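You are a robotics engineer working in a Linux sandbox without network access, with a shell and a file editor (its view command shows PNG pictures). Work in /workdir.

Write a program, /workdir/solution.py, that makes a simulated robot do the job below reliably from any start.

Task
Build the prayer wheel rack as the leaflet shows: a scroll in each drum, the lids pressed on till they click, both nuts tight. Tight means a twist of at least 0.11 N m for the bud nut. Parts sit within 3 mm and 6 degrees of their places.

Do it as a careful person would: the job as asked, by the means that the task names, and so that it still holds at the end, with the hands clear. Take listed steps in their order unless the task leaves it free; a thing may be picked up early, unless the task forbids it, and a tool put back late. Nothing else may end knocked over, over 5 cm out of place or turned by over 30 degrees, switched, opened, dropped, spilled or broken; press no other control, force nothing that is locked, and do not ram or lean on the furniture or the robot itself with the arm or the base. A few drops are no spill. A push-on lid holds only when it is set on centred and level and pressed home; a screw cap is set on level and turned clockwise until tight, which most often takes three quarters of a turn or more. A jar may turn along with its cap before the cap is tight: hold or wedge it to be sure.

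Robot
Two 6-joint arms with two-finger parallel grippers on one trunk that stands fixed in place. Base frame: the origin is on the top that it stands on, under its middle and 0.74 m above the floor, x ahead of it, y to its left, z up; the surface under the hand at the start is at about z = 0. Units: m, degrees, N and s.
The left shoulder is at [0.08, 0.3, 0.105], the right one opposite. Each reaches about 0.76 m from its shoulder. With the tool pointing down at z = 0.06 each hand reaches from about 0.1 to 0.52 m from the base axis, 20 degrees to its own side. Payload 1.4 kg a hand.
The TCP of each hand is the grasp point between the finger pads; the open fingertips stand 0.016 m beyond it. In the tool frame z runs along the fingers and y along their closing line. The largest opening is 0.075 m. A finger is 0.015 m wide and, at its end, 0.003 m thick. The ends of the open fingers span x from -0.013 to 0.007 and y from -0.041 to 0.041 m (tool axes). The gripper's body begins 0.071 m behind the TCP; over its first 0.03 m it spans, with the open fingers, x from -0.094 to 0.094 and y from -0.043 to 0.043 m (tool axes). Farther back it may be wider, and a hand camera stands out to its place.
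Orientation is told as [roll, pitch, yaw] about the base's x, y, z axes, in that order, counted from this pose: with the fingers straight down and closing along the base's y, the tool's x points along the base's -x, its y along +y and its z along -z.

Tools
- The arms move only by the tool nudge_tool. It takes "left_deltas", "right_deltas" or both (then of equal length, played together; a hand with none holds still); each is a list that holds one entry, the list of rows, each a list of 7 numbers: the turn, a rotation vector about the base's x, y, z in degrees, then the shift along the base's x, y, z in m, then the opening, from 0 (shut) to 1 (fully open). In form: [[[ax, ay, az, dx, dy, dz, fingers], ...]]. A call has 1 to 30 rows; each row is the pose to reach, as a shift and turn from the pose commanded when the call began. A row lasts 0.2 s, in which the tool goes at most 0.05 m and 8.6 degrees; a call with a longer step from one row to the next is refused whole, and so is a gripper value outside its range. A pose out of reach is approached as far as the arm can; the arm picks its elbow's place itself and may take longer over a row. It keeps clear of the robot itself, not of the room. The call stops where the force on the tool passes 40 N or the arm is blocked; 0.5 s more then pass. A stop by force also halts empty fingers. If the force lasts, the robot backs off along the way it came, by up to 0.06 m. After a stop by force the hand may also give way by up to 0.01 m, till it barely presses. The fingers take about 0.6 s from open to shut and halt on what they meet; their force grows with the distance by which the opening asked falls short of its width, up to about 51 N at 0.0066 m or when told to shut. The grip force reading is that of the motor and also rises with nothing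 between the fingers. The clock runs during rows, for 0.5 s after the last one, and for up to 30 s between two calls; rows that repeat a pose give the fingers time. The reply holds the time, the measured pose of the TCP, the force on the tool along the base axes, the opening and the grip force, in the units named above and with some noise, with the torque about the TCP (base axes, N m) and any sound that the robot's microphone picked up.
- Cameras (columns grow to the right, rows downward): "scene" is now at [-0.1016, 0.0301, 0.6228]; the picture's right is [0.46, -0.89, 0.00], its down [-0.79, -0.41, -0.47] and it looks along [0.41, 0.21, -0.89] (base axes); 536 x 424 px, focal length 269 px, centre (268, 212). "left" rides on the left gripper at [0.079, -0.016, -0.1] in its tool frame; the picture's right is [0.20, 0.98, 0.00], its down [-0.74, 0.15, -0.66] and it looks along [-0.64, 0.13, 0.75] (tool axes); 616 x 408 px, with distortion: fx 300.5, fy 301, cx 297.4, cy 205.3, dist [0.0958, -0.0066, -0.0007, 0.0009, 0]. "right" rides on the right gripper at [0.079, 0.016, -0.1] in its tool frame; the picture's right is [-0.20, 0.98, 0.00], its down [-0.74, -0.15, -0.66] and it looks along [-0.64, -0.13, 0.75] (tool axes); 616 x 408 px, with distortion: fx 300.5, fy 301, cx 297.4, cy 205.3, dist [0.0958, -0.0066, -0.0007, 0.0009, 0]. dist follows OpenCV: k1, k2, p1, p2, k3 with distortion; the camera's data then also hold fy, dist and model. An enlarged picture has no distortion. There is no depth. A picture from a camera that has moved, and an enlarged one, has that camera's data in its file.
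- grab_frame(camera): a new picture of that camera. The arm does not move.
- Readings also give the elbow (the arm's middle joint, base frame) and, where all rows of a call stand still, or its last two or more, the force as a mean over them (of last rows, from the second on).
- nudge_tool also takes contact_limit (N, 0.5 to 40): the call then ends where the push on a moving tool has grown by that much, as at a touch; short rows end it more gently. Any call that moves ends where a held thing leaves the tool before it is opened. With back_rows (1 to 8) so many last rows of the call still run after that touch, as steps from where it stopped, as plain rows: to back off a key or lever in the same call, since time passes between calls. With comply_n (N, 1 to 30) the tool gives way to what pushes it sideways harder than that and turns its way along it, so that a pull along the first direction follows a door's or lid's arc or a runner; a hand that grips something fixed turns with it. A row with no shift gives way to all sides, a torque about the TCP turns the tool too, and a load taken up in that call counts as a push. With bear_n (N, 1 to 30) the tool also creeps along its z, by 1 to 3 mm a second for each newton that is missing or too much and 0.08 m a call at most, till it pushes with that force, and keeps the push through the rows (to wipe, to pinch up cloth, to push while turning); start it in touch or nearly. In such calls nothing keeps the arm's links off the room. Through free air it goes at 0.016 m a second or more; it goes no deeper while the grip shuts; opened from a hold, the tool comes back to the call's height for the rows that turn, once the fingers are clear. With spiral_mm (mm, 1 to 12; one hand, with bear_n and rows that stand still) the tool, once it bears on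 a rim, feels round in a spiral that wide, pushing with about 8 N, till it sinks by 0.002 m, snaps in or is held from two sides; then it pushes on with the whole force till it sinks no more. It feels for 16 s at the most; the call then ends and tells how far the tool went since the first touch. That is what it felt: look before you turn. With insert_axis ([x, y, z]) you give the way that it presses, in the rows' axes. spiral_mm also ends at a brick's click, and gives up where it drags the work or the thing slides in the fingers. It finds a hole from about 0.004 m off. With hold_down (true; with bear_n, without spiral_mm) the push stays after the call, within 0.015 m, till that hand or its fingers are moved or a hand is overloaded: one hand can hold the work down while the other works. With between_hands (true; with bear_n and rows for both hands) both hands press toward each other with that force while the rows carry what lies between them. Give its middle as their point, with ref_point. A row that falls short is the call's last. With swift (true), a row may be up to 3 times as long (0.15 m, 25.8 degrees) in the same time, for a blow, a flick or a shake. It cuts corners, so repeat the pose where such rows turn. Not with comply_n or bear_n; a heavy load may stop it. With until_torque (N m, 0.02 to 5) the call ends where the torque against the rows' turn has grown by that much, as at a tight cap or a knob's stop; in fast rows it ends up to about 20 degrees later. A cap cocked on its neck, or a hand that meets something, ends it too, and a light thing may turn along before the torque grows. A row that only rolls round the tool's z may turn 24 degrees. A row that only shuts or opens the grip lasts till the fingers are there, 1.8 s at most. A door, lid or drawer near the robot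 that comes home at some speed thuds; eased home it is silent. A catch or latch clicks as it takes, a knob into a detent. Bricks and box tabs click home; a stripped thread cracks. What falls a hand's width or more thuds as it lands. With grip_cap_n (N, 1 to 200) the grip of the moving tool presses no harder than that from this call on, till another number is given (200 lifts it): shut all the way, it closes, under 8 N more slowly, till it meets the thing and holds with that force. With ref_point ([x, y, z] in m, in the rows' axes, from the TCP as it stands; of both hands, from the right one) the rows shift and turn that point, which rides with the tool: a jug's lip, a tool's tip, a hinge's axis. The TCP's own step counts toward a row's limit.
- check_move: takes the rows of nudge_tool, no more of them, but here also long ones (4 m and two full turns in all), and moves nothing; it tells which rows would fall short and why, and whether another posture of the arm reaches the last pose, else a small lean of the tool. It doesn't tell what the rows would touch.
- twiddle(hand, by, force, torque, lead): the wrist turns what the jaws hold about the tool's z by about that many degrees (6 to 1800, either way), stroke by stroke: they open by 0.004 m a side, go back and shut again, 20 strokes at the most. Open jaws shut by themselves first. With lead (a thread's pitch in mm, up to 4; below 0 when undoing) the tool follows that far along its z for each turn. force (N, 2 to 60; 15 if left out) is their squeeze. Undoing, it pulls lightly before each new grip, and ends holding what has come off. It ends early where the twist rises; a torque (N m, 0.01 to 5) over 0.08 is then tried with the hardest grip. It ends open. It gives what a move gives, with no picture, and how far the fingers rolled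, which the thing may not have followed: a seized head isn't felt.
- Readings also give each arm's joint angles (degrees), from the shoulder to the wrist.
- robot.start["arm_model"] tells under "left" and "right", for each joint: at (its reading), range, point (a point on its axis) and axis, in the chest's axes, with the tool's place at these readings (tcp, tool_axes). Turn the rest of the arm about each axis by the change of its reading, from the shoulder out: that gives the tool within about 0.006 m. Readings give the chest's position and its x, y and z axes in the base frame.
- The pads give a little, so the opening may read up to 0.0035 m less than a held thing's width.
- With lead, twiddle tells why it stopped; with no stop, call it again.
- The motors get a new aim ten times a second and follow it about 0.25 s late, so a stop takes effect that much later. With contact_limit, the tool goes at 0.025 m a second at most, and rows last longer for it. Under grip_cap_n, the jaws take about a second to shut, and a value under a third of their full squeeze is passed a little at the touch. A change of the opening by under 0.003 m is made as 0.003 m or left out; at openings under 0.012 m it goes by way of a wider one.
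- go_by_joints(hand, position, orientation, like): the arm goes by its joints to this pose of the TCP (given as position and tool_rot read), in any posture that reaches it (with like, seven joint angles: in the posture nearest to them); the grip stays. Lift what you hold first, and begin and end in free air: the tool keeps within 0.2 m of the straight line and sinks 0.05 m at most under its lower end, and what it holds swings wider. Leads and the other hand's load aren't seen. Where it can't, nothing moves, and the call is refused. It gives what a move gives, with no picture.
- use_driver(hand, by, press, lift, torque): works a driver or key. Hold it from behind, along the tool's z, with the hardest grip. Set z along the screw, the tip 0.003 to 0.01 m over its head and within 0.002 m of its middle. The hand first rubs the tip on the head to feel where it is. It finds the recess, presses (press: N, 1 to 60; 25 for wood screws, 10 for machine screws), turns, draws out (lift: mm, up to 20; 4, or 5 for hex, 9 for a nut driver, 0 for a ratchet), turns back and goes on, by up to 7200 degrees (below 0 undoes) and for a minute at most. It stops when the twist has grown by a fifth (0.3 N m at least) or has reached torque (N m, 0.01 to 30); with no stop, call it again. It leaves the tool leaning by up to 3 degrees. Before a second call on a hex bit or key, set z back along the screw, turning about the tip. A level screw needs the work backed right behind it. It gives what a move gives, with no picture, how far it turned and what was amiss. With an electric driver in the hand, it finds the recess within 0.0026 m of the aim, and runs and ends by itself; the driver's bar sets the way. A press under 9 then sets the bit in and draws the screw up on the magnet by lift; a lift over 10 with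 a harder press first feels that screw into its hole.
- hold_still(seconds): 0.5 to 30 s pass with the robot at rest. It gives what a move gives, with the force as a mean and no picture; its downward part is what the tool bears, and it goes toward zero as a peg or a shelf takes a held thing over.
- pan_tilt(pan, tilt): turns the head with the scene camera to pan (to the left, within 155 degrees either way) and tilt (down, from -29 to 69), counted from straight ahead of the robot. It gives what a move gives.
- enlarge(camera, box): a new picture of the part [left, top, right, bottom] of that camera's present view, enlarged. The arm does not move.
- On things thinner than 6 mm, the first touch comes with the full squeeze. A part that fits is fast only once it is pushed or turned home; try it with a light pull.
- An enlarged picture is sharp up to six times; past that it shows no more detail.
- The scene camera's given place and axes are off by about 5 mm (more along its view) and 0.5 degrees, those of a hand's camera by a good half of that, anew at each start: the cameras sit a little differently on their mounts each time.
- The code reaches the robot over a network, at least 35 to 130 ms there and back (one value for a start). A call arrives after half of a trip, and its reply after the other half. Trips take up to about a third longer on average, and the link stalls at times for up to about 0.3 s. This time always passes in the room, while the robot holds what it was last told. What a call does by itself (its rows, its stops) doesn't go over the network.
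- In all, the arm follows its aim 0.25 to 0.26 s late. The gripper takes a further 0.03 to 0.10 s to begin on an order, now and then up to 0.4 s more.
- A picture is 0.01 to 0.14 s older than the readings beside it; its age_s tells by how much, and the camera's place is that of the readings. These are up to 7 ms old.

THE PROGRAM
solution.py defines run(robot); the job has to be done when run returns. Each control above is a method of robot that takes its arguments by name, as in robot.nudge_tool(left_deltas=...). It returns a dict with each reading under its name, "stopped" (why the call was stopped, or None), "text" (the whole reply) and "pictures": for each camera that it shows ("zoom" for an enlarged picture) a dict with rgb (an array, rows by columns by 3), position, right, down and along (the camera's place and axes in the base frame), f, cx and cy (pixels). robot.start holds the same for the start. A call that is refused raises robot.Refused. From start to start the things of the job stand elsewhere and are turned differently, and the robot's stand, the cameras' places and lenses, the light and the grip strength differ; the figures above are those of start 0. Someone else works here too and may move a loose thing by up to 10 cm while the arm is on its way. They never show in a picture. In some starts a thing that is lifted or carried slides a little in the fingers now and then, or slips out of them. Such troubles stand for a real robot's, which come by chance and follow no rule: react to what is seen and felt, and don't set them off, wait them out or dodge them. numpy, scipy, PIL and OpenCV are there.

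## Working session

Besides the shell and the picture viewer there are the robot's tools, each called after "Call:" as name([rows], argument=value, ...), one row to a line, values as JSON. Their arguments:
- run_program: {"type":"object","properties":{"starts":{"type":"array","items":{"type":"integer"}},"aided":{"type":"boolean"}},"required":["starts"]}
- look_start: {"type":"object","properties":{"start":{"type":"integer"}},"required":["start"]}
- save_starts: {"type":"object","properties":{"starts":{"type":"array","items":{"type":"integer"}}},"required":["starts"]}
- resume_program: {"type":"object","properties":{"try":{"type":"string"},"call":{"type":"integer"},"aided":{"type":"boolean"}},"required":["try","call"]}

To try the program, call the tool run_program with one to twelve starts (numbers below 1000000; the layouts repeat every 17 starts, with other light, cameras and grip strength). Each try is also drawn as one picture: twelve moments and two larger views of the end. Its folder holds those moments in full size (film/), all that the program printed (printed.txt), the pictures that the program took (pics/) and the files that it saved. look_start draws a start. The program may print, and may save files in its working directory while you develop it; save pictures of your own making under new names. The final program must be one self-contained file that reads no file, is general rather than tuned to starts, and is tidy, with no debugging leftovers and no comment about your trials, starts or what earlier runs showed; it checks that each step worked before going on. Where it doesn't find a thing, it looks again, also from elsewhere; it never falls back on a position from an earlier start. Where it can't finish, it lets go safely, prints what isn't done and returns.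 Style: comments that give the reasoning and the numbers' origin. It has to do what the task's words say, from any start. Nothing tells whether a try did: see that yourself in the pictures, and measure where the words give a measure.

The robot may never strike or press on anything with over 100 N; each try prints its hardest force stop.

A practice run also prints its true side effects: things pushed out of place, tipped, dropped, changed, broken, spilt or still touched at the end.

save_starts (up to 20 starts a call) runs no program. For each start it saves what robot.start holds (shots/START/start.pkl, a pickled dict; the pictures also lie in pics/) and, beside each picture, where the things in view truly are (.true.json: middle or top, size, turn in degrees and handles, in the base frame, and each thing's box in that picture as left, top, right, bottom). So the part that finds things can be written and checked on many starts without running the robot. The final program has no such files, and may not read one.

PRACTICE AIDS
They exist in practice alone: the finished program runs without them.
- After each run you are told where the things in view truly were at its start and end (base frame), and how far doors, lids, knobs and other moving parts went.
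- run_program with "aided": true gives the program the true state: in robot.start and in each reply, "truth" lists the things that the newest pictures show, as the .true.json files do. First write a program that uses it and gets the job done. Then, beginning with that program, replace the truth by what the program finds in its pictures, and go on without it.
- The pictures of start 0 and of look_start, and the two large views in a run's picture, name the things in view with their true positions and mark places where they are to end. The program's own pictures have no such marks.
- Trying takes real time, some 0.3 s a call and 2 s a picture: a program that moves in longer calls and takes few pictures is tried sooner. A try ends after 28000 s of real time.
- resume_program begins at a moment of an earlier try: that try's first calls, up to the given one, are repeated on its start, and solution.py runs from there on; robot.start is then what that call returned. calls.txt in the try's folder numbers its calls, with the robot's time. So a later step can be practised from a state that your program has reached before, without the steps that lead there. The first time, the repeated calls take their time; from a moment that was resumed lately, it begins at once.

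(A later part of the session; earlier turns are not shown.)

```bash
cd /workdir; cat src/e_world.py
```

```text
# ---------------------------------------------------------------------------------------------
# Looking: finding the things, keeping track of them, and mapping what else stands on the table
# ---------------------------------------------------------------------------------------------

CELL = 0.01
GRID = np.stack([*np.meshgrid(np.arange(-0.35, 0.95, CELL), np.arange(-1.1, 1.1, CELL), indexing="ij"),
                 np.zeros((130, 220))], -1)
ROUND = ("bush", "nut", "scroll", "lid", "drum")
# How far a thing may have moved since it was last seen; the smaller doubts are tried first.
ON_TABLE = (on_table(0.3), on_table(4, 1.5), on_table(40, 10))
IN_HAND = (spread((0.15, 0.3, 0.1), 0.15), spread((1.5, 6, 1), (4, 1, 4)), spread((3, 20, 2), (10, 1.5, 10)))


def from_bases(P):
    """Distance on the table to the nearer arm's base."""
    return np.hypot(P[..., 0] - 0.06, np.abs(P[..., 1]) - 0.3)


def disc(radius):
    return cv2.getStructuringElement(cv2.MORPH_ELLIPSE, (2 * int(radius) + 1,) * 2)


def silhouette(view, shapes, T):
    mask = np.zeros(view.size[::-1], np.uint8)
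    for shape in shapes:
        points = apply(T, shape.outline(inv(T)[:3, 3])[0])
        points = points[points[:, 2] > 0.02]
        if len(points) > 2:
            uv = np.clip(view.project(points), -3000, 3000)
            cv2.fillConvexPoly(mask, cv2.convexHull(np.round(uv).astype(np.int32)), 1)
    return mask


class Rig:
    """The robot with what is known about it and about the table."""

    def __init__(self, robot):
        self.robot, self.belief = robot, Belief()
        self.arms = [Arm(self, hand) for hand in SIDE]
        self.head_mount = self.belief.add(spread(0.5, (5, 5, 8)))
        self.pan, self.heard = None, ""
        self.stand, self.things, self.done = None, [], []
        self.bare, self.covered, self.searched = np.zeros((3,) + GRID.shape[:2], bool)
        self.map_clutter()

    def call(self, name, **arguments):
        reply = getattr(self.robot, name)(**arguments)
        count_call(name, reply)  #DEV
        self.heard += str(reply.get("heard", ""))
        for arm in self.arms if "left_position" in reply else ():
            arm.take(reply)
        return reply

    def loose(self, name=None):
        return [t for t in self.things if t.kind and not t.carrier and name in (None, t.name)]

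    def seated(self, name):
        return [t for t in self.things if t.name == name and t.carrier is self.stand]

    def missing(self, name):
        return len(self.open_places(name)) > sum(t.name == name for t in self.things)

    def open_places(self, name):
        return [place for place in KINDS[name].places if (name, place) not in self.done]

    def finish(self, part):
        """From now on a part counts as a piece of the stand."""
        self.things.remove(part)
        self.done.append((part.name, part.place))
        self.stand.shapes = assembly(self.done)

    def picture(self, arm=None, box=None):
        """A view from that arm's camera (or the scene camera). It holds until the robot moves."""
        name = arm.hand if arm else "scene"
        view = View(self.call("enlarge", camera=name, box=box)["pictures"]["zoom"] if box else
                    self.call("grab_frame", camera=name)["pictures"][name])
        view.arm, x = arm, lambda: self.belief.x
        if arm:
            view.slots = np.r_[arm.slots(), arm.mount]
            view.camera = lambda: arm.pose() @ arm.lens @ step(x()[arm.mount])
        else:
            view.slots, view.camera = self.head_mount, lambda: view.told @ step(x()[self.head_mount])
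        balls = [FIXED_BALLS] + [a.balls() if a is not arm else link_balls(a.hand, a.true(a.q))[:6] for a in self.arms]
        balls = carried(inv(view.camera()), np.vstack(balls))
        for (u, v), (_, _, depth, radius) in zip(view.project(balls[:, :3]), balls):
            if depth > 1.5 * radius and abs(u) + abs(v) < 5000:
                cv2.circle(view.blocked, (int(u), int(v)), int(view.f[0] * radius / depth), 1.0, -1)
        return view

    def closer(self, view, point, size):
        """The view enlarged to that far round a point, or the view itself where that gains little."""
        p = apply(inv(view.camera()), point)
        half = np.maximum(view.f[1] * size * norm(p) / p[2] ** 2 / view.size[1], 1 / 12) * view.size
        if p[2] < 0.05 or half[0] > 0.3 * view.size[0]:
            return view
        middle = np.clip(view.project(p), half + 1, view.size - half - 1)
        return self.picture(view.arm, [int(v) for v in np.r_[middle - half, middle + half]])

    def screens(self, view, T, size, but=None):
        """What may hide something of that size at T before the camera."""
        to_camera, found = inv(view.camera()), []
        for thing in self.things:
            pose = to_camera @ thing.pose()
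            apart = norm(unit(pose[:3, 3]) - unit(T[:3, 3]))
            if thing is not but and apart < 1.2 * (size / norm(T[:3, 3]) + thing.size / norm(pose[:3, 3])):
                found.append((pose, thing.shapes))
        if view.arm:
            found.append((to_camera @ view.arm.pose(), finger_shapes(view.arm.width)))
        return found

    def measure(self, view, shapes, pose, slots, others):
        """Fit shapes to a view near where they are expected; if they are there, learn from it."""
        prior, J, cov = self.belief.predict(pose, slots)

        def merit(found):
            d = gap(prior, found[0])
            return found[2] * min(found[3] / 40, 1) - 0.002 * d @ inv(cov) @ d

        best = fit(view, shapes, prior, prior, cov, others)
        blur = np.sqrt(np.trace(cov[3:, 3:])) * view.f[0] / norm(prior[:3, 3])  # in pixels
        for seed in range(int(np.clip(blur / 2.5, best[2] < 0.7, 4))):  # one search alone can go astray
            start = search(view, shapes, prior, 2 * cov, others, seed)
            best = max(best, fit(view, shapes, start, prior, cov, others), key=merit)
        T, after, share, count = best
        d = gap(prior, T)
        good = share > 0.5 and count >= 20 and d @ inv(cov) @ d < 36
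        show_fit(view, shapes, prior, T, others, cov, after, share, count, good)  #DEV
        if good:
            self.belief.learn(pose, J, cov, T, after)
        return good

    def observe(self, view, thing, *doubts):
        """Find a thing in a view, allowing in turn for its having shifted by each of the doubts."""
        def pose():
            return thing.seen(view.camera())

        others, known = self.screens(view, pose(), thing.size, thing), self.belief.P.copy()
        for doubt in doubts or (0.0,):
            self.belief.loosen(thing.slot, doubt)
            if self.measure(view, thing.shapes, pose, np.r_[view.slots, thing.slots(), thing.bias], others):
                return True
            self.belief.P = known.copy()
        return False

    def in_sight(self, view, thing):
        """Whether most of a thing's outline should show in a view."""
        T = inv(view.camera()) @ thing.pose()
        P, N, _ = outline(thing.shapes, T, self.screens(view, T, thing.size, thing))
        return T[2, 3] > 0.05 and in_pixels(view, T, P, N)[3].sum() > 0.6 * len(outline(thing.shapes, T)[0])

    def observe_fingers(self, view):
        """The fingers in their own camera's picture tell how the camera sits on the hand."""
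        arm = view.arm
        self.measure(view, finger_shapes(arm.width), lambda: inv(view.camera()) @ arm.pose(), arm.mount, ())

    def explained(self, view, margin=3 * MM):
        """The pixels taken up by the robot and by the things already known, with a margin."""
        to_camera, mask = inv(view.camera()), view.blocked > 0
        for thing in self.things + [view.arm] * bool(view.arm):
            T = to_camera @ thing.pose()
            if T[2, 3] > 0.03:
                shapes = finger_shapes(thing.width) if thing is view.arm else thing.shapes
                mask |= cv2.dilate(silhouette(view, shapes, T), disc(1.5 + view.f[0] * margin / T[2, 3])) > 0
        return mask

    def likeness(self, view, shapes, pose, cov):
        """How well a model, searched for near a pose, matches: its score (0 if it doesn't) and pose."""
        camera = view.camera()
        prior = inv(camera) @ pose
        others = self.screens(view, prior, 0.16 if shapes[0].colour == "red" else 0.06)
        T, _, share, count = fit(view, shapes, search(view, shapes, prior, cov, others, count=240), prior, cov, others)
        body = silhouette(view, [s for s in shapes if s.colour != "steel"], T)
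        rim = cv2.dilate(body, disc(2 + view.f[0] * 4 * MM / T[2, 3])) > cv2.dilate(body, disc(1))
        body, rim = (body > 0) & view.fresh, rim & view.fresh
        if share < 0.45 or count < 0.55 * len(outline(shapes, T)[0]) or not body.any() or not rim.any():
            return 0, None
        material = view.maps[shapes[0].colour]
        fill, spill, wood = material[body].mean(), material[rim].mean(), view.maps["wood"][rim].mean()
        log("  like", [k for k in SHAPES if SHAPES[k] is shapes], (camera @ T)[:3, 3], "share %.2f fill %.2f spill %.2f wood %.2f" % (share, fill, spill, wood))  #DEV
        # A part is filled with its material and has table round it; the leaflet's drawings have paper.
        return (share + fill - 2 * spill if fill > 0.55 and spill < 0.35 and wood > 0.3 else 0), camera @ T

    def adopt(self, view, name, pose):
        flat = shift(*pose[:2, 3]) @ turn(2, heading(pose[:3, 0]))
        thing = Thing(self.belief, name, flat, on_table(15, 0.1 if name in ROUND else 3))
        if self.observe(view, thing):
            self.things.append(thing)
            self.stand = thing if name == "stand" else self.stand
            log("found", name, thing.pose()[:3, 3], heading(thing.pose()[:3, 0]))  #DEV
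            return True
        return False

    def find_lacquered(self, view, name):
        """Look for the stand or the rail: the red as seen from above is matched with a rectangle."""
        base = SHAPES[name][0]
        uv = view.project(apply(inv(view.camera()), GRID.reshape(-1, 3) + 1.5 * base.half[2] * UP))
        shown = view.inside(uv) & (sample((~self.explained(view)).astype(np.float32), uv) > 0.5)
        red = ((2 * sample(view.maps["red"], uv) - 1) * shown).reshape(GRID.shape[:2]).astype(np.float32)
        offsets, yaws, scores = np.mgrid[-20:21, -20:21].transpose(1, 2, 0) * CELL, np.arange(0, 180, 4), []
        for yaw in yaws:
            beyond = (np.abs(offsets @ turn(2, yaw)[:2, :2]) - base.half[:2]).max(-1)
            inner, band = ramp(beyond, CELL / 2, -CELL / 2), (beyond > CELL) & (beyond < 3 * CELL)
            scores.append(cv2.filter2D(red, -1, inner / inner.sum() - 0.5 * band / band.sum()))
        scores = np.array(scores) * (from_bases(GRID) < 0.8)
        for _ in range(3):
            k, i, j = np.unravel_index(scores.argmax(), scores.shape)
            if scores[k, i, j] < 0.4:
                break
            close = self.closer(view, GRID[i, j] + 0.03 * UP, 0.2)
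            close.fresh = ~self.explained(close)
            score, pose = self.likeness(close, SHAPES[name], shift(*GRID[i, j]) @ turn(2, yaws[k]),
                                        spread((0.7, 0.7, 4), (25, 15, 6)))
            if score and self.adopt(close, name, pose):
                return
            scores[:, norm(GRID - GRID[i, j], axis=-1) < 0.06] = 0

    def scan(self, view):
        """Bring the list of things in line with a view: drop what has gone, add what is new."""
        to_camera = inv(view.camera())
        for part in self.loose():
            T = to_camera @ part.pose()
            P = outline(part.shapes, T, self.screens(view, T, part.size, part))[0]
            points = apply(T, 0.6 * P + 0.2 * part.kind.height * UP)
            uv = view.project(points)
            uv = uv[view.shows(uv) & (points[:, 2] > 0.05)]
            if len(uv) > 0.7 * len(outline(part.shapes, T)[0]):
                slack = disc(view.f[0] * 6 * MM / T[2, 3])
                if sample(cv2.dilate(view.maps[part.shapes[0].colour], slack), uv).mean() < 0.25:
                    log("gone", part.name, part.pose()[:3, 3])  #DEV
                    self.things.remove(part)
        for name in ("stand", "rail"):
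            if not any(t.name == name for t in self.things) and (self.stand or name == "stand"):
                self.find_lacquered(view, name)
        tried = []
        while True:
            brass = ((view.maps["copper"] > 0.3) & ~self.explained(view)).astype(np.uint8)
            _, _, stats, middles = cv2.connectedComponentsWithStats(brass)
            for area, middle in sorted(zip(stats[1:, 4], map(tuple, middles[1:])), reverse=True):
                point = view.on_level(view.camera(), np.array(middle), 0.012)
                if point is None or from_bases(point) > 0.85 or any(norm(point - p) < 0.012 for p in tried):
                    continue
                # A bush, the smallest part, shows some 300 square mm; the largest about ten times that.
                if 80 < area * (apply(to_camera, point)[2] / view.f[0] / MM) ** 2 < 12000 and area >= 3:
                    tried.append(point)
                    if self.identify(self.closer(view, point, 0.06), point):
                        break
            else:
                return

    def identify(self, view, point):
        """Try each kind of round part at a spot of brass colour, and adopt the best that matches."""
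        view.fresh, eye, matches = ~self.explained(view, MM), view.camera()[:3, 3], []
        for name in ROUND:
            centre = eye + (point - eye) * (eye[2] - KINDS[name].height / 2) / (eye[2] - point[2])
            matches.append((*self.likeness(view, SHAPES[name], shift(*centre[:2]),
                                           spread((0.7, 0.7, 0.1), (10, 10, 2))), name))
        score, pose, name = max(matches, key=lambda match: match[0])
        return score > 1.0 and self.adopt(view, name, pose)

    def note_table(self, view):
        """Note where a view shows bare table, and where something that isn't of the job covers it."""
        points = apply(inv(view.camera()), GRID)
        uv = view.project(points)
        near = cv2.dilate(self.explained(view, 8 * MM).astype(np.uint8), disc(0.03 * view.f[0]))
        shown = view.inside(uv) & (points[..., 2] > 0.05)
        wood = sample(view.maps["wood"], uv) > 0.5
        self.bare |= shown & wood
        self.searched |= shown & wood
        self.covered |= shown & ~wood & (sample(near, uv) == 0)
        self.map_clutter()

    def map_clutter(self):
        """Signed distance to the nearest patch that was never seen bare (jars, leaflet, walls)."""
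        clutter = cv2.morphologyEx((self.covered & ~self.bare).astype(np.uint8), cv2.MORPH_OPEN, disc(1))
        clutter = cv2.morphologyEx(clutter, cv2.MORPH_CLOSE, disc(2))
        outside, inside = (np.minimum(cv2.distanceTransform(m, cv2.DIST_L2, 5), 50) for m in (1 - clutter, clutter))
        self.clutter = (outside - inside) * CELL - CELL

    def from_clutter(self, P):
        """Clearance of points from the clutter. Its height isn't seen: it is taken to be a jar's at
        the edge, and to rise steeply behind that, as the leaflet does."""
        d = sample(self.clutter, (P[..., 1::-1] - GRID[0, 0, 1::-1]) / CELL)
        return np.maximum(d, P[..., 2] - np.clip(0.115 - 3 * (d + 0.03), 0.115, 0.3))

    def overview(self, pan):
        """The scene camera's view at that pan, tilted so as to take in 0.1 to 1 m from the post."""
        if pan != self.pan:
            self.call("pan_tilt", pan=pan, tilt=58)
            self.pan = pan
        return self.picture()

    def survey(self):
        for pan in (60, 0, -60)[::1 if self.pan == 60 else -1]:
            view = self.overview(pan)
            if self.stand and self.in_sight(view, self.stand):
                # Seen from several pans, the stand also shows how the camera sits on the head.
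                self.observe(self.closer(view, apply(self.stand.pose(), 0.04 * UP), 0.2), self.stand, *ON_TABLE)
            self.scan(view)
            if self.stand:
                self.note_table(view)
```

```bash
cd /workdir; cat src/f_plan.py
```

```text
# ---------------------------------------------------------------------------------------------
# Planning: which arm takes a part at which angle, and by which way it gets there
# ---------------------------------------------------------------------------------------------

YAWS = np.arange(0, 360, 12)
TILTS = (-36, -24, -12, 0, 10, 20, 30, 40, 48, 55)
DROPS = np.array([0, 4, 8, 12, 16, 20, 24, 28, 33, 40]) * MM
RELAY = 3.0  # what it costs to set a part down on the way, on the scale of the other costs


def apart(A, B):
    """For each set of balls in A, its least clearance from the balls B."""
    d = norm(A[..., :, None, :3] - B[..., None, :, :3], axis=-1) - A[..., :, None, 3] - B[..., None, :, 3]
    return d.min((-1, -2))


def room(rig, arm, Q, width, load=None, skip=None):
    """For each posture, the least clearance of arm, hand and load (balls in tool axes) from all else."""
    if not len(Q):
        return np.zeros(0)
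    true = arm.true(Q)
    tool, limbs = forward(arm.hand, true), link_balls(arm.hand, true)
    balls = hand_balls(arm.hand, width)
    balls = balls if load is None else np.vstack([balls, load])
    hand = carried(tool, balls)
    both = np.concatenate([hand, limbs[:, 6:]], 1)
    P, r = both[..., :3], both[..., 3]
    d = np.minimum(rig.from_clutter(P), P[..., 2] + 0.012 * (r < 3.5 * MM)) - r  # tips may skim the table
    solids = [(t.pose(), t.shapes, t.size) for t in rig.things if t is not skip and t.carrier is not arm]
    for pose, shapes, size in solids + [(np.eye(4), FOOT_PLATES, 0.42)]:
        near = norm(P - pose[:3, 3], axis=-1) - r < size + 0.05
        near &= P[..., 2] - r < pose[2, 3] + (0.06 if shapes is FOOT_PLATES else 0.18)
        local = apply(inv(pose), P[near])
        d[near] = np.minimum(d[near], np.min([s.distance(local) for s in shapes], 0) - r[near])
    other = next(a for a in rig.arms if a is not arm).balls()
    other = np.vstack([other[:13], other[13::10] + [0, 0, 0, 0.02], FIXED_BALLS])
    other = other[norm(other[:, None, :3] - tool[:, :3, 3], axis=-1).min(1) < 0.35]
    least = np.minimum(d.min(1), apart(hand[:, ::2], limbs[:, :5]))
    return np.minimum(least, apart(both, other)) if len(other) else least


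def lifted(arm, T, height):
    """Poses that far above T. Where the wrist can't keep the orientation up there, it leans outward."""
    out = shift(z=height) @ T
    about = turn(2, heading(T[..., :3, 3] - base_of(arm.hand)))
    for lean in (4, 8, 14, 22, 32):
        short = room_in_joints(arm.posture(out)) < 3
        if not short.any():
            break
        leaning = about @ turn(1, -lean) @ inv(about) @ T
        leaning[..., :3, 3] = out[..., :3, 3]
        out = np.where(short[..., None, None], leaning, out)
    return out


def grasp(kind, tilt, along=0.0):
    """The tool's pose in an upright part's axes. The tips' lowest corner is at the kind's height."""
    R = pointing(0, tilt)
    lowest = apply(R, np.array([[FINGER[0][1], 0, FINGER[0][0]], [FINGER[0][2], 0, FINGER[0][0]]]) * MM)[:, 2].min()
    pad = apply(R, kind.pad)
    return shift(along - pad[0], 0, kind.low - lowest) @ R


def grasps(kind):
    """The ways to hold a kind of part, each with a cost: 20 degrees of tilt set the pads plumb."""
    alongs = (0, -0.03, 0.03) if kind.name == "rail" else (0,)
    return [(grasp(kind, tilt, along), ((tilt - 18) / 35) ** 2 + 30 * abs(along))
            for tilt in TILTS for along in alongs]


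def headings(kind):
    return turn(2, (0, 180) if kind.name == "rail" else YAWS)


def open_width(kind):
    return min(kind.width + 0.022, OPEN)


def posture_cost(Q):
    """Far from the joints' limits and with a straight wrist is best; infinite where out of reach."""
    margin = room_in_joints(Q)
    cost = 2 * np.exp(-np.maximum(margin, 0) / 5) + (Q[..., 4] / 50) ** 2 + (Q[..., 5] / 130) ** 2
    return np.where(margin > 2, cost, np.inf)


def tightness(clearance):
    return np.where(clearance > 0, 3 * np.exp(-np.maximum(clearance, 0) / 0.005), np.inf)


def table_costs(rig, arm, kind, poses, skip=None, load=None):
    """What it costs to come down to each of these tool poses on the table with open fingers."""
    flat = poses.reshape(-1, 4, 4)
    Q = arm.posture(flat)
    cost = posture_cost(Q)
    fine = np.flatnonzero(np.isfinite(cost))
    top = arm.posture(lifted(arm, flat[fine], 0.06))
    fine, top = fine[room_in_joints(top) > 2], top[room_in_joints(top) > 2]
    total = np.full(len(flat), np.inf)
    total[fine] = cost[fine] + tightness(np.minimum(room(rig, arm, Q[fine], open_width(kind), load, skip),
                                                    room(rig, arm, top, open_width(kind), load, skip)))
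    return total.reshape(poses.shape[:-2])


def seat_costs(rig, arm, kind, poses):
    """For tool poses that hold a part on its seat: the cost, and how far above the seat the hand has
    to let go. Only bush, drum and scroll may slide the rest of the way."""
    flat, rise = poses.reshape(-1, 4, 4), kind.tip - kind.seat
    cost = posture_cost(arm.posture(shift(z=rise + 0.008) @ flat))
    total, drop = np.full(len(flat), np.inf), np.zeros(len(flat))
    for height in DROPS if kind.name in ("bush", "drum", "scroll") else DROPS[:1]:
        fine = np.flatnonzero(cost + 60 * height < total)
        Q = arm.posture(shift(z=height) @ flat[fine])
        fine, Q = fine[room_in_joints(Q) > 2], Q[room_in_joints(Q) > 2]
        here = cost[fine] + 60 * height + 0.5 * tightness(room(rig, arm, Q, kind.width + 0.007) - MM)
        drop[fine[here < total[fine]]] = height
        total[fine] = np.minimum(total[fine], here)
    return total.reshape(poses.shape[:-2]), drop.reshape(poses.shape[:-2])


def free_spots(rig, part):
    """Poses on bare table between the arms where a part can be set down to be taken anew."""
    known = np.array([t.pose()[:2, 3] for t in rig.things] + [base_of(hand)[:2] for hand in SIDE], np.float32)
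    hull, outline_balls, found = cv2.convexHull(known), part_balls(part.name), []
    bare = cv2.erode(cv2.morphologyEx(rig.bare.astype(np.uint8), cv2.MORPH_CLOSE, disc(4)), disc(3))
    yaws = range(0, 180, 30) if part.name == "rail" else (0,)
    for x, y, yaw in itertools.product(np.arange(0.12, 0.44, 0.03), np.arange(-0.24, 0.25, 0.03), yaws):
        T = shift(x, y) @ turn(2, yaw)
        P = apply(T, outline_balls[:, :3])
        if cv2.pointPolygonTest(hull, (x, y), True) > -0.05 and sample(bare, (P[:, 1::-1] - GRID[0, 0, 1::-1]) / CELL).all():
            found.append((T, P))
    P = np.array([P for _, P in found]).reshape(len(found), -1, 3)
    gaps = [s.distance(apply(inv(t.pose()), P)).min(1) for t in rig.things if t is not part for s in t.shapes[:1]]
    gaps += [s.distance(P).min(1) for s in FOOT_PLATES] + [rig.from_clutter(P).min(1)]
    score = np.minimum(np.min(gaps, 0), 0.06) - 0.1 * np.array([abs(T[1, 3]) + abs(T[0, 3] - 0.25) for T, _ in found])
    spots = []
    for i in np.argsort(-score):
        if np.min(gaps, 0)[i] > 0.02 and all(norm(found[i][0] - T) > 0.07 for T in spots) and len(spots) < 8:
            spots.append(found[i][0])
    return spots


def seat_of(rig, kind, place):
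    return rig.stand.pose() @ shift(place * MM, 0, kind.seat)


def choose(rig, parts, places):
    """Which of these parts goes on next, and how: (part, place, arm, hold, facing, spot). The tool's
    pose in the part's axes is facing @ hold; spot is where to hand it on, if one hold won't do."""
    kind = parts[0].kind
    holds, liking = map(np.array, zip(*grasps(kind)))

    def on_table_at(pose, part):  # by arm, hold and facing
        return np.array([table_costs(rig, arm, kind, pose @ headings(kind) @ holds[:, None], part) for arm in rig.arms])

    takes = [on_table_at(part.pose(), part) + liking[:, None] for part in parts]
    gives = [np.array([seat_costs(rig, arm, kind, seat_of(rig, kind, place) @ headings(kind) @ holds[:, None])[0].min(1)
                       for arm in rig.arms]) for place in places]
    direct = np.array([[(take + give[..., None]).min() for give in gives] for take in takes])
    relayed = np.array([[take.min() + (give + liking).min() + RELAY for give in gives] for take in takes])
    costs = np.minimum(np.minimum(direct, relayed), 99)
    count = min(costs.shape)
    pairs = min((list(zip(p, s)) for p in itertools.combinations(range(len(parts)), count)
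                 for s in itertools.permutations(range(len(places)), count)), key=lambda pairs: sum(costs[p] for p in pairs))
    i, j = min(pairs, key=lambda pair: costs[pair])
    options = [(takes[i] + gives[j][..., None], None)]
    for spot in free_spots(rig, parts[i]) if relayed[i, j] < direct[i, j] else ():
        there = on_table_at(spot, parts[i]).min(2)
        options.append((takes[i] + there[..., None] + (there + liking + gives[j]).min() + RELAY, spot))
    total, spot = min(options, key=lambda option: option[0].min())
    a, g, h = np.unravel_index(total.argmin(), total.shape)
    log("PLAN", kind.name, parts[i].pose()[:3, 3], places[j], rig.arms[a].hand, "grasp", g, "facing", h, "cost %.2f take %.2f give %.2f" % (total.min(), takes[i].min(), gives[j].min()), None if spot is None else spot[:2, 3])  #DEV
    if not np.isfinite(total.min()):
        raise Setback(f"no arm can take the {kind.name} to its place")
    return parts[i], places[j], rig.arms[a], holds[g], headings(kind)[h], spot


def choose_stroke(rig, nut):
    """The arm, the hold and the clockwise run of facings with which to turn a nut on its stud."""
    yaws, options = -np.arange(0, 360, 6), []
    for arm, (hold, liking) in itertools.product(rig.arms, grasps(nut.kind)):
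        Q = arm.posture(nut.pose() @ turn(2, yaws) @ hold)
        cost = posture_cost(Q) + liking
        fine = np.isfinite(cost)
        cost[fine] += tightness(room(rig, arm, Q[fine], open_width(nut.kind), skip=nut))
        for count in (21, 17, 13, 9, 5):
            mean = np.mean([np.roll(cost, -k) for k in range(count)], 0)
            options.append((mean.min() + 25 / count, arm, hold, yaws[mean.argmin()] + yaws[:count]))
    cost, *choice = min(options, key=lambda option: option[0])
    log("STROKE", choice[0].hand, "cost %.2f" % cost, choice[2][[0, -1]], "tilt %.0f" % np.degrees(np.arccos(-choice[1][2, 2])))  #DEV
    if not np.isfinite(cost):
        raise Setback("no arm can turn the nut")
    return choice


def tucked(arm, base):
    """A posture drawn in toward the arm's base, the fingertips well above the stand and the jars."""
    place = shift(*base_of(arm.hand)[:2]) @ turn(2, base) @ shift(0.23, 0, 0.21)
    return inverse(arm.hand, place @ pointing(0, 22))


def travel(rig, arm, goal):
    """Go to a posture by the way that best combines shortness and clearance."""
    arm.regain_track()
    load = carried(arm.load.local(), part_balls(arm.load.name)) if arm.load else None
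    escapes = []
    for q in (arm.q, goal):
        T = forward(arm.hand, arm.true(q))
        high, home = arm.posture(lifted(arm, T, max(0.19 - T[2, 3], 0.02))), tucked(arm, q[0])
        escapes.append([[], [home]] + [[high], [high, home]] * bool(room_in_joints(high) > 2))
    ways = [out + back[::-1] + [goal] for out in escapes[0] for back in escapes[1]]
    paths = [arm.spaced(way, 0.025, 10, arm.q) for way in ways]
    clear = np.split(room(rig, arm, np.vstack(paths), max(arm.width, arm.opening * OPEN), load),
                     np.cumsum([len(path) for path in paths])[:-1])
    costs = [0.04 * len(c) + np.exp(-np.maximum(c, -0.03) / 0.012).sum() + 30 * (c.min() < 0) for c in clear]
    best = int(np.argmin(costs))
    log("travel", arm.hand, "way", best, "of", len(ways), "rows", len(paths[best]), "room %.3f" % clear[best].min(), goal)  #DEV
    if clear[best].min() < min(room(rig, arm, arm.q[None], arm.width, load)[0], 0) - 0.004:
        raise Setback(f"no clear way for the {arm.hand} arm")
    arm.swing(ways[best])


def park(rig, arm):
    """Draw an arm in and turn it outward, as far as what stands beside the table allows."""
    Q = np.array([tucked(arm, outward * SIDE[arm.hand]) for outward in (60, 45, 30, 15, 0)])
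    goal = Q[np.argmax(np.minimum(room(rig, arm, Q, OPEN), 0.03))]
    if np.abs(arm.q - goal).max() > 3:
        travel(rig, arm, goal)


def outlooks(rig, arm, point, distances, margin):
    """Postures from which the hand's camera sees a point above the fingers in its picture."""
    aims = [apply(arm.lens, d * unit(np.array([0, -0.3, 1]))) for d in distances]
    poses = np.array([shift(*point) @ pointing(YAWS, tilt) @ shift(*-aim)
                      for tilt in range(-30, 50, 10) for aim in aims]).reshape(-1, 4, 4)
    Q = arm.posture(poses)
    Q = Q[(room_in_joints(Q) > 5) & (np.abs(Q[:, 4]) < 45) & (np.abs(Q[:, 0]) < 110)]
    clear = room(rig, arm, Q, OPEN)
    return Q[clear > np.clip(0.75 * clear.max(initial=0), 0.02, margin)]
```

```bash
cd /workdir; cat src/b_vision.py
```

```text
# ---------------------------------------------------------------------------------------------
# Pictures, and shapes whose outlines are fitted to them
# ---------------------------------------------------------------------------------------------

def sample(image, uv):
    """Bilinear samples of an image at an array of pixel positions."""
    flat = uv.reshape(-1, 2).astype(np.float32)
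    if not len(flat):
        return np.zeros(uv.shape[:-1] + image.shape[2:])
    rows = np.pad(flat, ((0, -len(flat) % 1024), (0, 0))).reshape(-1, 1024, 2)
    out = cv2.remap(image, rows, None, cv2.INTER_LINEAR, borderMode=cv2.BORDER_REPLICATE)
    return out.reshape(-1, *image.shape[2:])[:len(flat)].reshape(uv.shape[:-1] + image.shape[2:])


class View:
    """A picture with its lens, and maps (0 to 1) of where it shows which material."""

    def __init__(self, picture):
        self.picture = picture  #DEV
        self.rgb = cv2.GaussianBlur(picture["rgb"].astype(np.float32), (0, 0), 0.6)
        self.size = np.array(self.rgb.shape[1::-1])
        self.f = np.array([picture["f"], picture.get("fy", picture["f"])])
        self.centre = np.array([picture["cx"], picture["cy"]]) - 0.5  # as an index, not a corner
        self.dist = np.array(picture.get("dist", np.zeros(5)), float)
        self.told = shift(*picture["position"])
        axes = np.array([picture["right"], picture["down"], picture["along"]]).T
        self.told[:3, :3] = Rotation.from_matrix(axes).as_matrix()
        # Ratios of the channels don't depend on the brightness. With u = log R/G, v = log G/B
        # the table is at (0.26, 0.38) give or take 0.06, grey and white near (0.05, 0.05), brass
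        # and paper at v > 0.9, copper at u > 0.6, and lacquer, even with a sheen, at u > v + 0.2.
        log = np.log(self.rgb + 4)
        u, v = log[..., 0] - log[..., 1], log[..., 1] - log[..., 2]
        gold = ramp(v, 0.55, 0.9)
        self.warmth, self.blocked = u + v, np.zeros_like(u)
        self.maps = {"gold": gold,
                     "copper": np.maximum(gold, ramp(u, 0.4, 0.62) * ramp(v, 0.25, 0.45)),
                     "red": ramp(u - v, 0.03, 0.22) * ramp(u, 0.08, 0.18),
                     "black": ramp(self.rgb[..., 0], 110, 70) * ramp(u + v, 0.75, 0.5),
                     "wood": ((np.abs(u - 0.28) < 0.17) & (np.abs(v - 0.42) < 0.2)).astype(np.float32)}

    def project(self, P):
        """Pixels of points given in the camera's axes."""
        depth = np.maximum(P[..., 2], 1e-3)
        x, y = P[..., 0] / depth, P[..., 1] / depth
        k1, k2, p1, p2, _ = self.dist
        r2 = np.minimum(x * x + y * y, 4)
        k = 1 + r2 * (k1 + k2 * r2)
        return np.stack([x * k + 2 * p1 * x * y + p2 * (r2 + 2 * x * x),
                         y * k + p1 * (r2 + 2 * y * y) + 2 * p2 * x * y], -1) * self.f + self.centre

    def on_level(self, camera, uv, z):
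        """Where the ray of a pixel meets the level z, or None."""
        plain = np.reshape((uv - self.centre) / self.f, (1, 1, 2))
        ray = camera[:3, :3] @ np.r_[cv2.undistortPoints(plain, np.eye(3), self.dist).ravel(), 1]
        return camera[:3, 3] + ray * (z - camera[2, 3]) / ray[2] if ray[2] < -0.1 else None

    def inside(self, uv, margin=2):
        return ((uv > margin) & (uv < self.size - 1 - margin)).all(-1)

    def shows(self, uv):
        return self.inside(uv) & (sample(self.blocked, uv) < 0.5)


# Each shape gives its outline as seen from an eye (points, and the outward normals of the planes
# of sight through them), and tells which points it hides from that eye. Shapes are given in mm.

class Box:
    def __init__(self, centre, size, colour="red", bevel=0):
        self.centre, self.half = np.multiply(centre, MM), np.multiply(size, MM / 2)
        self.colour, self.bevel = colour, bevel * MM

    def outline(self, eye):
        e, core, P, N = eye - self.centre, self.half - self.bevel, [], []
        for k, a, b in itertools.product(range(3), (-1, 1), (-1, 1)):
            i, j = (k + 1) % 3, (k + 2) % 3
            if (e[i] * a > self.half[i]) != (e[j] * b > self.half[j]):
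                count = max(2, round(self.half[k] / (2.5 * MM)))
                Q = np.zeros((count, 3))
                Q[:, k] = ((np.arange(count) + 0.5) / count * 2 - 1) * (core[k] - MM)
                Q[:, i], Q[:, j] = a * core[i], b * core[j]
                n = unit(np.cross(np.eye(3)[k], Q - e))
                N.append(n * np.sign(n[:, i] * a + n[:, j] * b)[:, None])
                P.append(self.centre + Q + self.bevel * N[-1])
        return np.vstack(P + [np.zeros((0, 3))]), np.vstack(N + [np.zeros((0, 3))])

    def hides(self, eye, P, grow):
        d = eye - P + 1e-12
        a, b = (self.centre - self.half - grow - P) / d, (self.centre + self.half + grow - P) / d
        near, far = np.minimum(a, b).max(1), np.maximum(a, b).min(1)
        return (far > near) & (far > 0) & (near < 1)

    def distance(self, P):
        d = np.abs(P - self.centre) - self.half
        return norm(np.maximum(d, 0), axis=-1) + np.minimum(d.max(-1), 0)


class Turned:
    """A convex body of revolution; the profile lists (radius, height) from the bottom up. One can
    look into it from above through its bore. Its outline has a point every pitch."""

    def __init__(self, profile, colour, x=0, pitch=2, bore=0):
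        self.r, self.z, self.bore = *np.transpose(profile) * MM, bore * MM
        self.centre, self.colour, self.pitch = np.array([x * MM, 0, 0]), colour, pitch * MM

    def outline(self, eye):
        e, r, z = eye - self.centre, self.r, self.z
        # Each face (bottom, the bands, top) is seen up to some angle round from the eye's side.
        # A band ends there in a straight edge; a corner ring shows between two such angles.
        n = np.vstack([[0, -1], unit(np.c_[np.diff(z), -np.diff(r)]), [0, 1]])
        cosine = (n[:, 0] * np.r_[r[0], r] - n[:, 1] * (e[2] - np.r_[z[0], z])) / np.maximum(
            n[:, 0] * norm(e[:2]), 1e-9)
        end, rows = np.arccos(np.clip(cosine, -1, 1)), []  # angle, radius, height, tangent
        for k in range(len(r)):
            count = round(abs(end[k + 1] - end[k]) * r[k] / self.pitch)
            rows += [(end[k] + (end[k + 1] - end[k]) * (i + 0.5) / count, r[k], z[k], 0, 1, 0)
                     for i in range(count)]
            if k + 1 < len(r) and abs(cosine[k + 1]) < 1:
                dr, dz = r[k + 1] - r[k], z[k + 1] - z[k]
                count = round(np.hypot(dr, dz) / self.pitch)
                rows += [(end[k + 1], r[k] + dr * (i + 0.5) / count, z[k] + dz * (i + 0.5) / count,
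                          dr, 0, dz) for i in range(count)]
        rows = np.reshape(rows, (-1, 6))
        rows = np.vstack([rows, rows * [-1, 1, 1, 1, 1, 1]])
        a = np.arctan2(e[1], e[0]) + rows[:, 0]
        out = np.c_[np.cos(a), np.sin(a), 0 * a]
        Q = rows[:, 1:2] * out + rows[:, 2:3] * UP
        N = unit(np.cross(rows[:, 3:4] * out + rows[:, 4:5] * np.cross(UP, out) + rows[:, 5:] * UP, Q - e))
        return self.centre + Q, N * np.sign(((Q - z.mean() * UP) * N).sum(1))[:, None]

    def beyond(self, p):
        """How far points, counted from its centre, lie outside the profile (negative inside)."""
        return np.hypot(p[..., 0], p[..., 1]) - np.interp(p[..., 2], self.z, self.r)

    def hides(self, eye, P, grow):
        p, d = P - self.centre, eye - P + 1e-12
        a, b = (d[:, :2] ** 2).sum(1), (p[:, :2] * d[:, :2]).sum(1)
        root = np.sqrt(np.maximum(b * b - a * ((p[:, :2] ** 2).sum(1) - (self.r.max() + grow) ** 2), 0))
        low, high = (self.z[0] - grow - p[:, 2]) / d[:, 2], (self.z[-1] + grow - p[:, 2]) / d[:, 2]
        near = np.maximum(np.maximum((-b - root) / a, np.minimum(low, high)), 0)
        far = np.minimum(np.minimum((-b + root) / a, np.maximum(low, high)), 1)
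        t = near[:, None] + (far - near)[:, None] * np.linspace(0.03, 0.97, 7)
        rays = p[:, None] + t[..., None] * d[:, None]
        solid = (self.beyond(rays) < grow) & (norm(rays[..., :2], axis=-1) > self.bore - grow)
        return (far > near) & solid.any(1)

    def distance(self, P):
        p = P - self.centre
        d = np.stack([self.beyond(p), np.maximum(self.z[0] - p[..., 2], p[..., 2] - self.z[-1])], -1)
        return norm(np.maximum(d, 0), axis=-1) + np.minimum(d.max(-1), 0)


class Ring:
    """A circle that shows as a plain edge from above (facing 1) or from below (facing -1)."""
    colour = "plain"

    def __init__(self, r, z, x=0, facing=1):
        self.r, self.centre, self.facing = r * MM, np.array([x, 0, z]) * MM, facing

    def outline(self, eye):
        count = max(12, round(np.pi * self.r / MM)) * int((eye - self.centre)[2] * self.facing > 0)
        a = np.linspace(0, 2 * np.pi, count, endpoint=False)
        out = np.c_[np.cos(a), np.sin(a), 0 * a]
        Q = self.centre + self.r * out
        N = unit(np.cross(np.cross(UP, out), Q - eye))
        return Q, N * np.sign((N * out).sum(1))[:, None]

    def hides(self, eye, P, grow):
        return np.zeros(len(P), bool)

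    def distance(self, P):
        return np.ones(P.shape[:-1])


class Wedge:
    """A length of one finger between two sections, each (z, x back, x front, y inside, y outside)."""

    def __init__(self, sections, width, side, colour):
        self.corners = np.array([[(back, inner, z), (front, inner, z), (front, outer, z), (back, outer, z)]
                                 for z, back, front, inner, outer in sections]) * MM
        self.corners[..., 1] = side * (self.corners[..., 1] + width / 2)
        a, b = self.corners
        self.middle, self.colour = self.corners.mean((0, 1)), colour
        normals = np.vstack([unit(np.cross(np.roll(a, -1, 0) - a, b - a)), UP, UP])
        points = np.vstack([a, a[0], b[0]])
        self.normals = normals * np.sign(((points - self.middle) * normals).sum(1))[:, None]
        self.levels = (self.normals * points).sum(1)

    def outline(self, eye):
        seen, (a, b) = self.normals @ eye > self.levels, self.corners
        lines = [(a[k], b[k]) for k in range(4) if seen[k] != seen[k - 1 if k else 3]]
        lines += [(a[k], a[(k + 1) % 4]) for k in range(4) if seen[k] != seen[4] and a[0, 2] > 0.015]
        P, N = [np.zeros((0, 3))], [np.zeros((0, 3))]
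        for start, end in lines:
            count = max(2, round(norm(end - start) / (1.5 * MM)))
            P.append(start + (end - start) * ((np.arange(count) + 0.5) / count)[:, None])
            n = unit(np.cross(end - start, P[-1] - eye))
            N.append(n * np.sign(((P[-1] - self.middle) * n).sum(1))[:, None])
        return np.vstack(P), np.vstack(N)

    def hides(self, eye, P, grow):
        rate = (eye - P) @ self.normals.T + 1e-12
        t = (self.levels + grow - P @ self.normals.T) / rate
        near, far = np.where(rate < 0, t, 0).max(1), np.where(rate > 0, t, 1).min(1)
        return far > np.maximum(near, 0)


def outline(shapes, T, others=()):
    """Visible outline points, normals and materials of a model that stands at T before the camera.
    others lists what may hide it, as (pose before the camera, shapes)."""
    eye = inv(T)[:3, 3]
    pieces = [(i, *shape.outline(eye)) for i, shape in enumerate(shapes) if shape.colour]
    P, N = np.vstack([p[1] for p in pieces]), np.vstack([p[2] for p in pieces])
    owner = np.concatenate([np.full(len(p[1]), p[0]) for p in pieces])
    C = np.array([shapes[i].colour for i in owner], str)
    before, keep = P + unit(eye - P) * 2 * MM, np.ones(len(P), bool)
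    behind = P + 0.5 * (P - eye) + 1.2 * MM * N  # an edge doesn't show against its own material
    for i, shape in enumerate(shapes):
        alike = (C == shape.colour) & (shape.colour in ("red", "copper", "gold"))
        keep &= (owner == i) | ~shape.hides(eye, np.where(alike[:, None], behind, before), 0.2 * MM)
    for pose, screen in others:
        far_eye, far_points = inv(pose)[:3, 3], apply(inv(pose) @ T, before)
        for shape in screen:
            keep &= ~shape.hides(far_eye, far_points, 0.6 * MM)
    return P[keep], N[keep], C[keep]


def in_pixels(view, T, P, N):
    """Outline points in the picture: pixels, normals, pixels per step of the model, and if in view."""
    points, normals, tiny = apply(T, P), N @ T[:3, :3].T, 1e-5
    uv = view.project(points)
    along = unit(view.project(points + tiny * np.cross(normals, unit(points))) - uv)
    n = np.c_[along[:, 1], -along[:, 0]]
    rate = ((view.project(points + tiny * normals) - uv) * n).sum(1)[:, None] / tiny
    return uv, n * np.sign(rate), np.c_[np.cross(P, N), N] * np.abs(rate), (points[:, 2] > 0.02) & view.shows(uv)


def search(view, shapes, T, cov, others=(), seed=0, rounds=6, count=400):
    """Coarse pose (model to camera): an annealed random search, within the covariance cov, for the
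    outline that has the model's material on its inner side and not on its outer side."""
    rng, root, colour = np.random.default_rng(seed), np.linalg.cholesky(cov), shapes[0].colour
    X = np.zeros((1, 6))
    for level in range(rounds):
        best, width = T @ step(root @ X[0]), 0.5 ** level
        P, N, C = outline(shapes, best, others if level > 1 else ())
        pick = np.flatnonzero(C == colour)
        pick = pick[::max(1, len(pick) // 120)]
        uv, n, J, shown = in_pixels(view, best, P[pick], N[pick])
        if shown.sum() < 5:
            break
        doubt = np.sqrt(np.median(((J[shown] @ root) ** 2).sum(1))) * width
        blur = max(1.0, min(0.3 * doubt, 0.2 * np.ptp(uv[shown], axis=0).min()))
        if doubt < 0.7:
            break
        image = cv2.GaussianBlur(view.maps[colour], (0, 0), 0.7 * blur)
        X = np.vstack([X, X[rng.integers(len(X), size=count)] + rng.normal(size=(count, 6)) * width])
        D = X @ root.T
        R = T[:3, :3] @ Rotation.from_rotvec(D[:, :3]).as_matrix()
        U = view.project(P[pick] @ R.transpose(0, 2, 1) + apply(T, D[:, 3:])[:, None])
        contrast = (sample(image, U - 1.3 * blur * n) - sample(image, U + 1.3 * blur * n)) * view.inside(U, 0)
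        score = contrast.sum(1) / max(shown.sum(), 0.3 * len(pick)) - 0.004 * (X ** 2).sum(1)
        X = X[np.argsort(-score)[:count // (20 if level < rounds // 2 else 60)]]
    return T @ step(root @ X[0])


def edges(view, uv, n, C, reach):
    """The four likeliest edges along each normal: their offsets in pixels and their weights."""
    d = np.arange(-reach - 3, reach + 3.01, 0.5)
    line, across = uv[:, None] + d[:, None] * n[:, None], np.c_[-n[:, 1], n[:, 0]][:, None]
    rgb = sum(sample(view.rgb, line + k * across) for k in (-1.2, 0, 1.2)) / 3
    change, light = norm(rgb[:, 8:-4] - rgb[:, 4:-8], axis=2), rgb.mean(2) + 25
    inner, outer, fits = light[:, 2:-10], light[:, 10:-2], np.ones(change.shape)
    contrast = change / np.sqrt(inner * outer)
    for colour in set(C):
        k = C == colour
        if colour in view.maps:  # that material inside, and best another one outside
            m = sample(view.maps[colour], line[k])
            fits[k] = 0.25 * m[:, 1:-11] + 0.75 * np.clip(m[:, 1:-11] - m[:, 11:-1], -0.3, 1)
        elif colour == "steel":  # greyer than what lies behind it
            m = sample(view.warmth, line[k])
            fits[k] = ramp(m[:, 10:-2] - m[:, 2:-10], -0.02, 0.12)
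    weight = np.maximum(fits, 0) * contrast / (contrast + 0.12) * view.inside(line[:, 6:-6], 1)
    before, here, after = change[:, :-2], change[:, 1:-1], change[:, 2:]
    weight = weight[:, 1:-1] * ((here >= before) & (here > after))
    offset = d[7:-7] + 0.25 * (before - after) / np.minimum(before - 2 * here + after, -1e-6)
    offset += (0.4 * (outer - inner) / (outer + inner))[:, 1:-1]  # blur lets the light side grow
    best = np.argsort(-weight, 1)[:, :4]
    return np.take_along_axis(offset, best, 1), np.take_along_axis(weight, best, 1)


def fit(view, shapes, T, prior, cov, others=()):
    """Fine pose from the edges near the outline at T, weighed against the pose prior (covariance
    cov). Returns the pose, its covariance, the share of the outline found and its point count."""
    # A seventh unknown lets blur and shading swell the whole outline by some 0.3 pixels, which
    # would otherwise pass for nearness. In close views the model's own error outweighs the pixel.
    W, reaches = np.pad(inv(cov), (0, 1)) + np.diag([0] * 6 + [0.3 ** -2]), [7, 4, 3]
    fuzz = np.clip(0.25 * MM * view.f[0] / norm(T[:3, 3]), 1, 2.5)
    for _ in range(9):
        reach = fuzz * reaches[0]
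        P, N, C = outline(shapes, T, others)
        uv, n, J, shown = in_pixels(view, T, P, N)
        if shown.sum() < 8:
            return T, cov, 0.0, 0
        offset, weight = edges(view, uv[shown], n[shown], C[shown], reach)
        J, x, off_prior = np.c_[J, C != "plain"][shown], np.zeros(7), np.r_[gap(prior, T), 0]
        for sigma in np.geomspace(0.45 * reach, 0.16 * reach, 6):
            w = weight * np.exp(-0.5 * ((offset - (J @ x)[:, None]) / sigma) ** 2)
            w /= w.sum(1, keepdims=True) + 0.08
            found = w.sum(1)
            # Neighbouring points err alike, so each counts as twice as noisy as it is.
            H = J.T @ (J * found[:, None]) / (2 * sigma) ** 2 + W
            x = np.linalg.solve(H, J.T @ (w * offset).sum(1) / (2 * sigma) ** 2 - W @ off_prior)
        T = T @ step(x[:6])
        if np.abs(J[:, :6] @ x[:6]).max() < 0.3 * reach:  # settled at this reach
            reaches.pop(0)
            if not reaches:
                break
    fit.last = dict(P=P[shown], M=N[shown], C=C[shown], J=J, w=found, swell=x[6], sigma=sigma, res=(w * offset).sum(1) / np.maximum(found, 1e-9) - J @ x)  #DEV
    return T, inv(H)[:6, :6], found.mean(), len(found)
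```

```bash
cd /workdir; df -h . /tmp | cat; du -sh runs; du -sh runs/016_start1 runs/016_start1/* runs/020_start1; ls runs; free -m
```

```text
Filesystem      Size  Used Avail Use% Mounted on
/dev/vda        252G  2.9G   79G   4% /
/dev/vda        252G  2.9G   79G   4% /
1.5G	runs
229M	runs/016_start1
129M	runs/020_start1
002_start1
003_start1
004_start1
005_start1
006_start1
007_start1
007_start11
008_start1
009_start1
010_start1
011_start1
011_start18
011_start35
012_start1
013_start1
013_start20
014_start1
015_start1
015_start3
016_start1
016_start3
017_start1
018_start1
019_start1
020_start1
021_start1
               total        used        free      shared  buff/cache   available
Mem:            3984         246        3823          13          78        3738
Swap:              0           0           0
```

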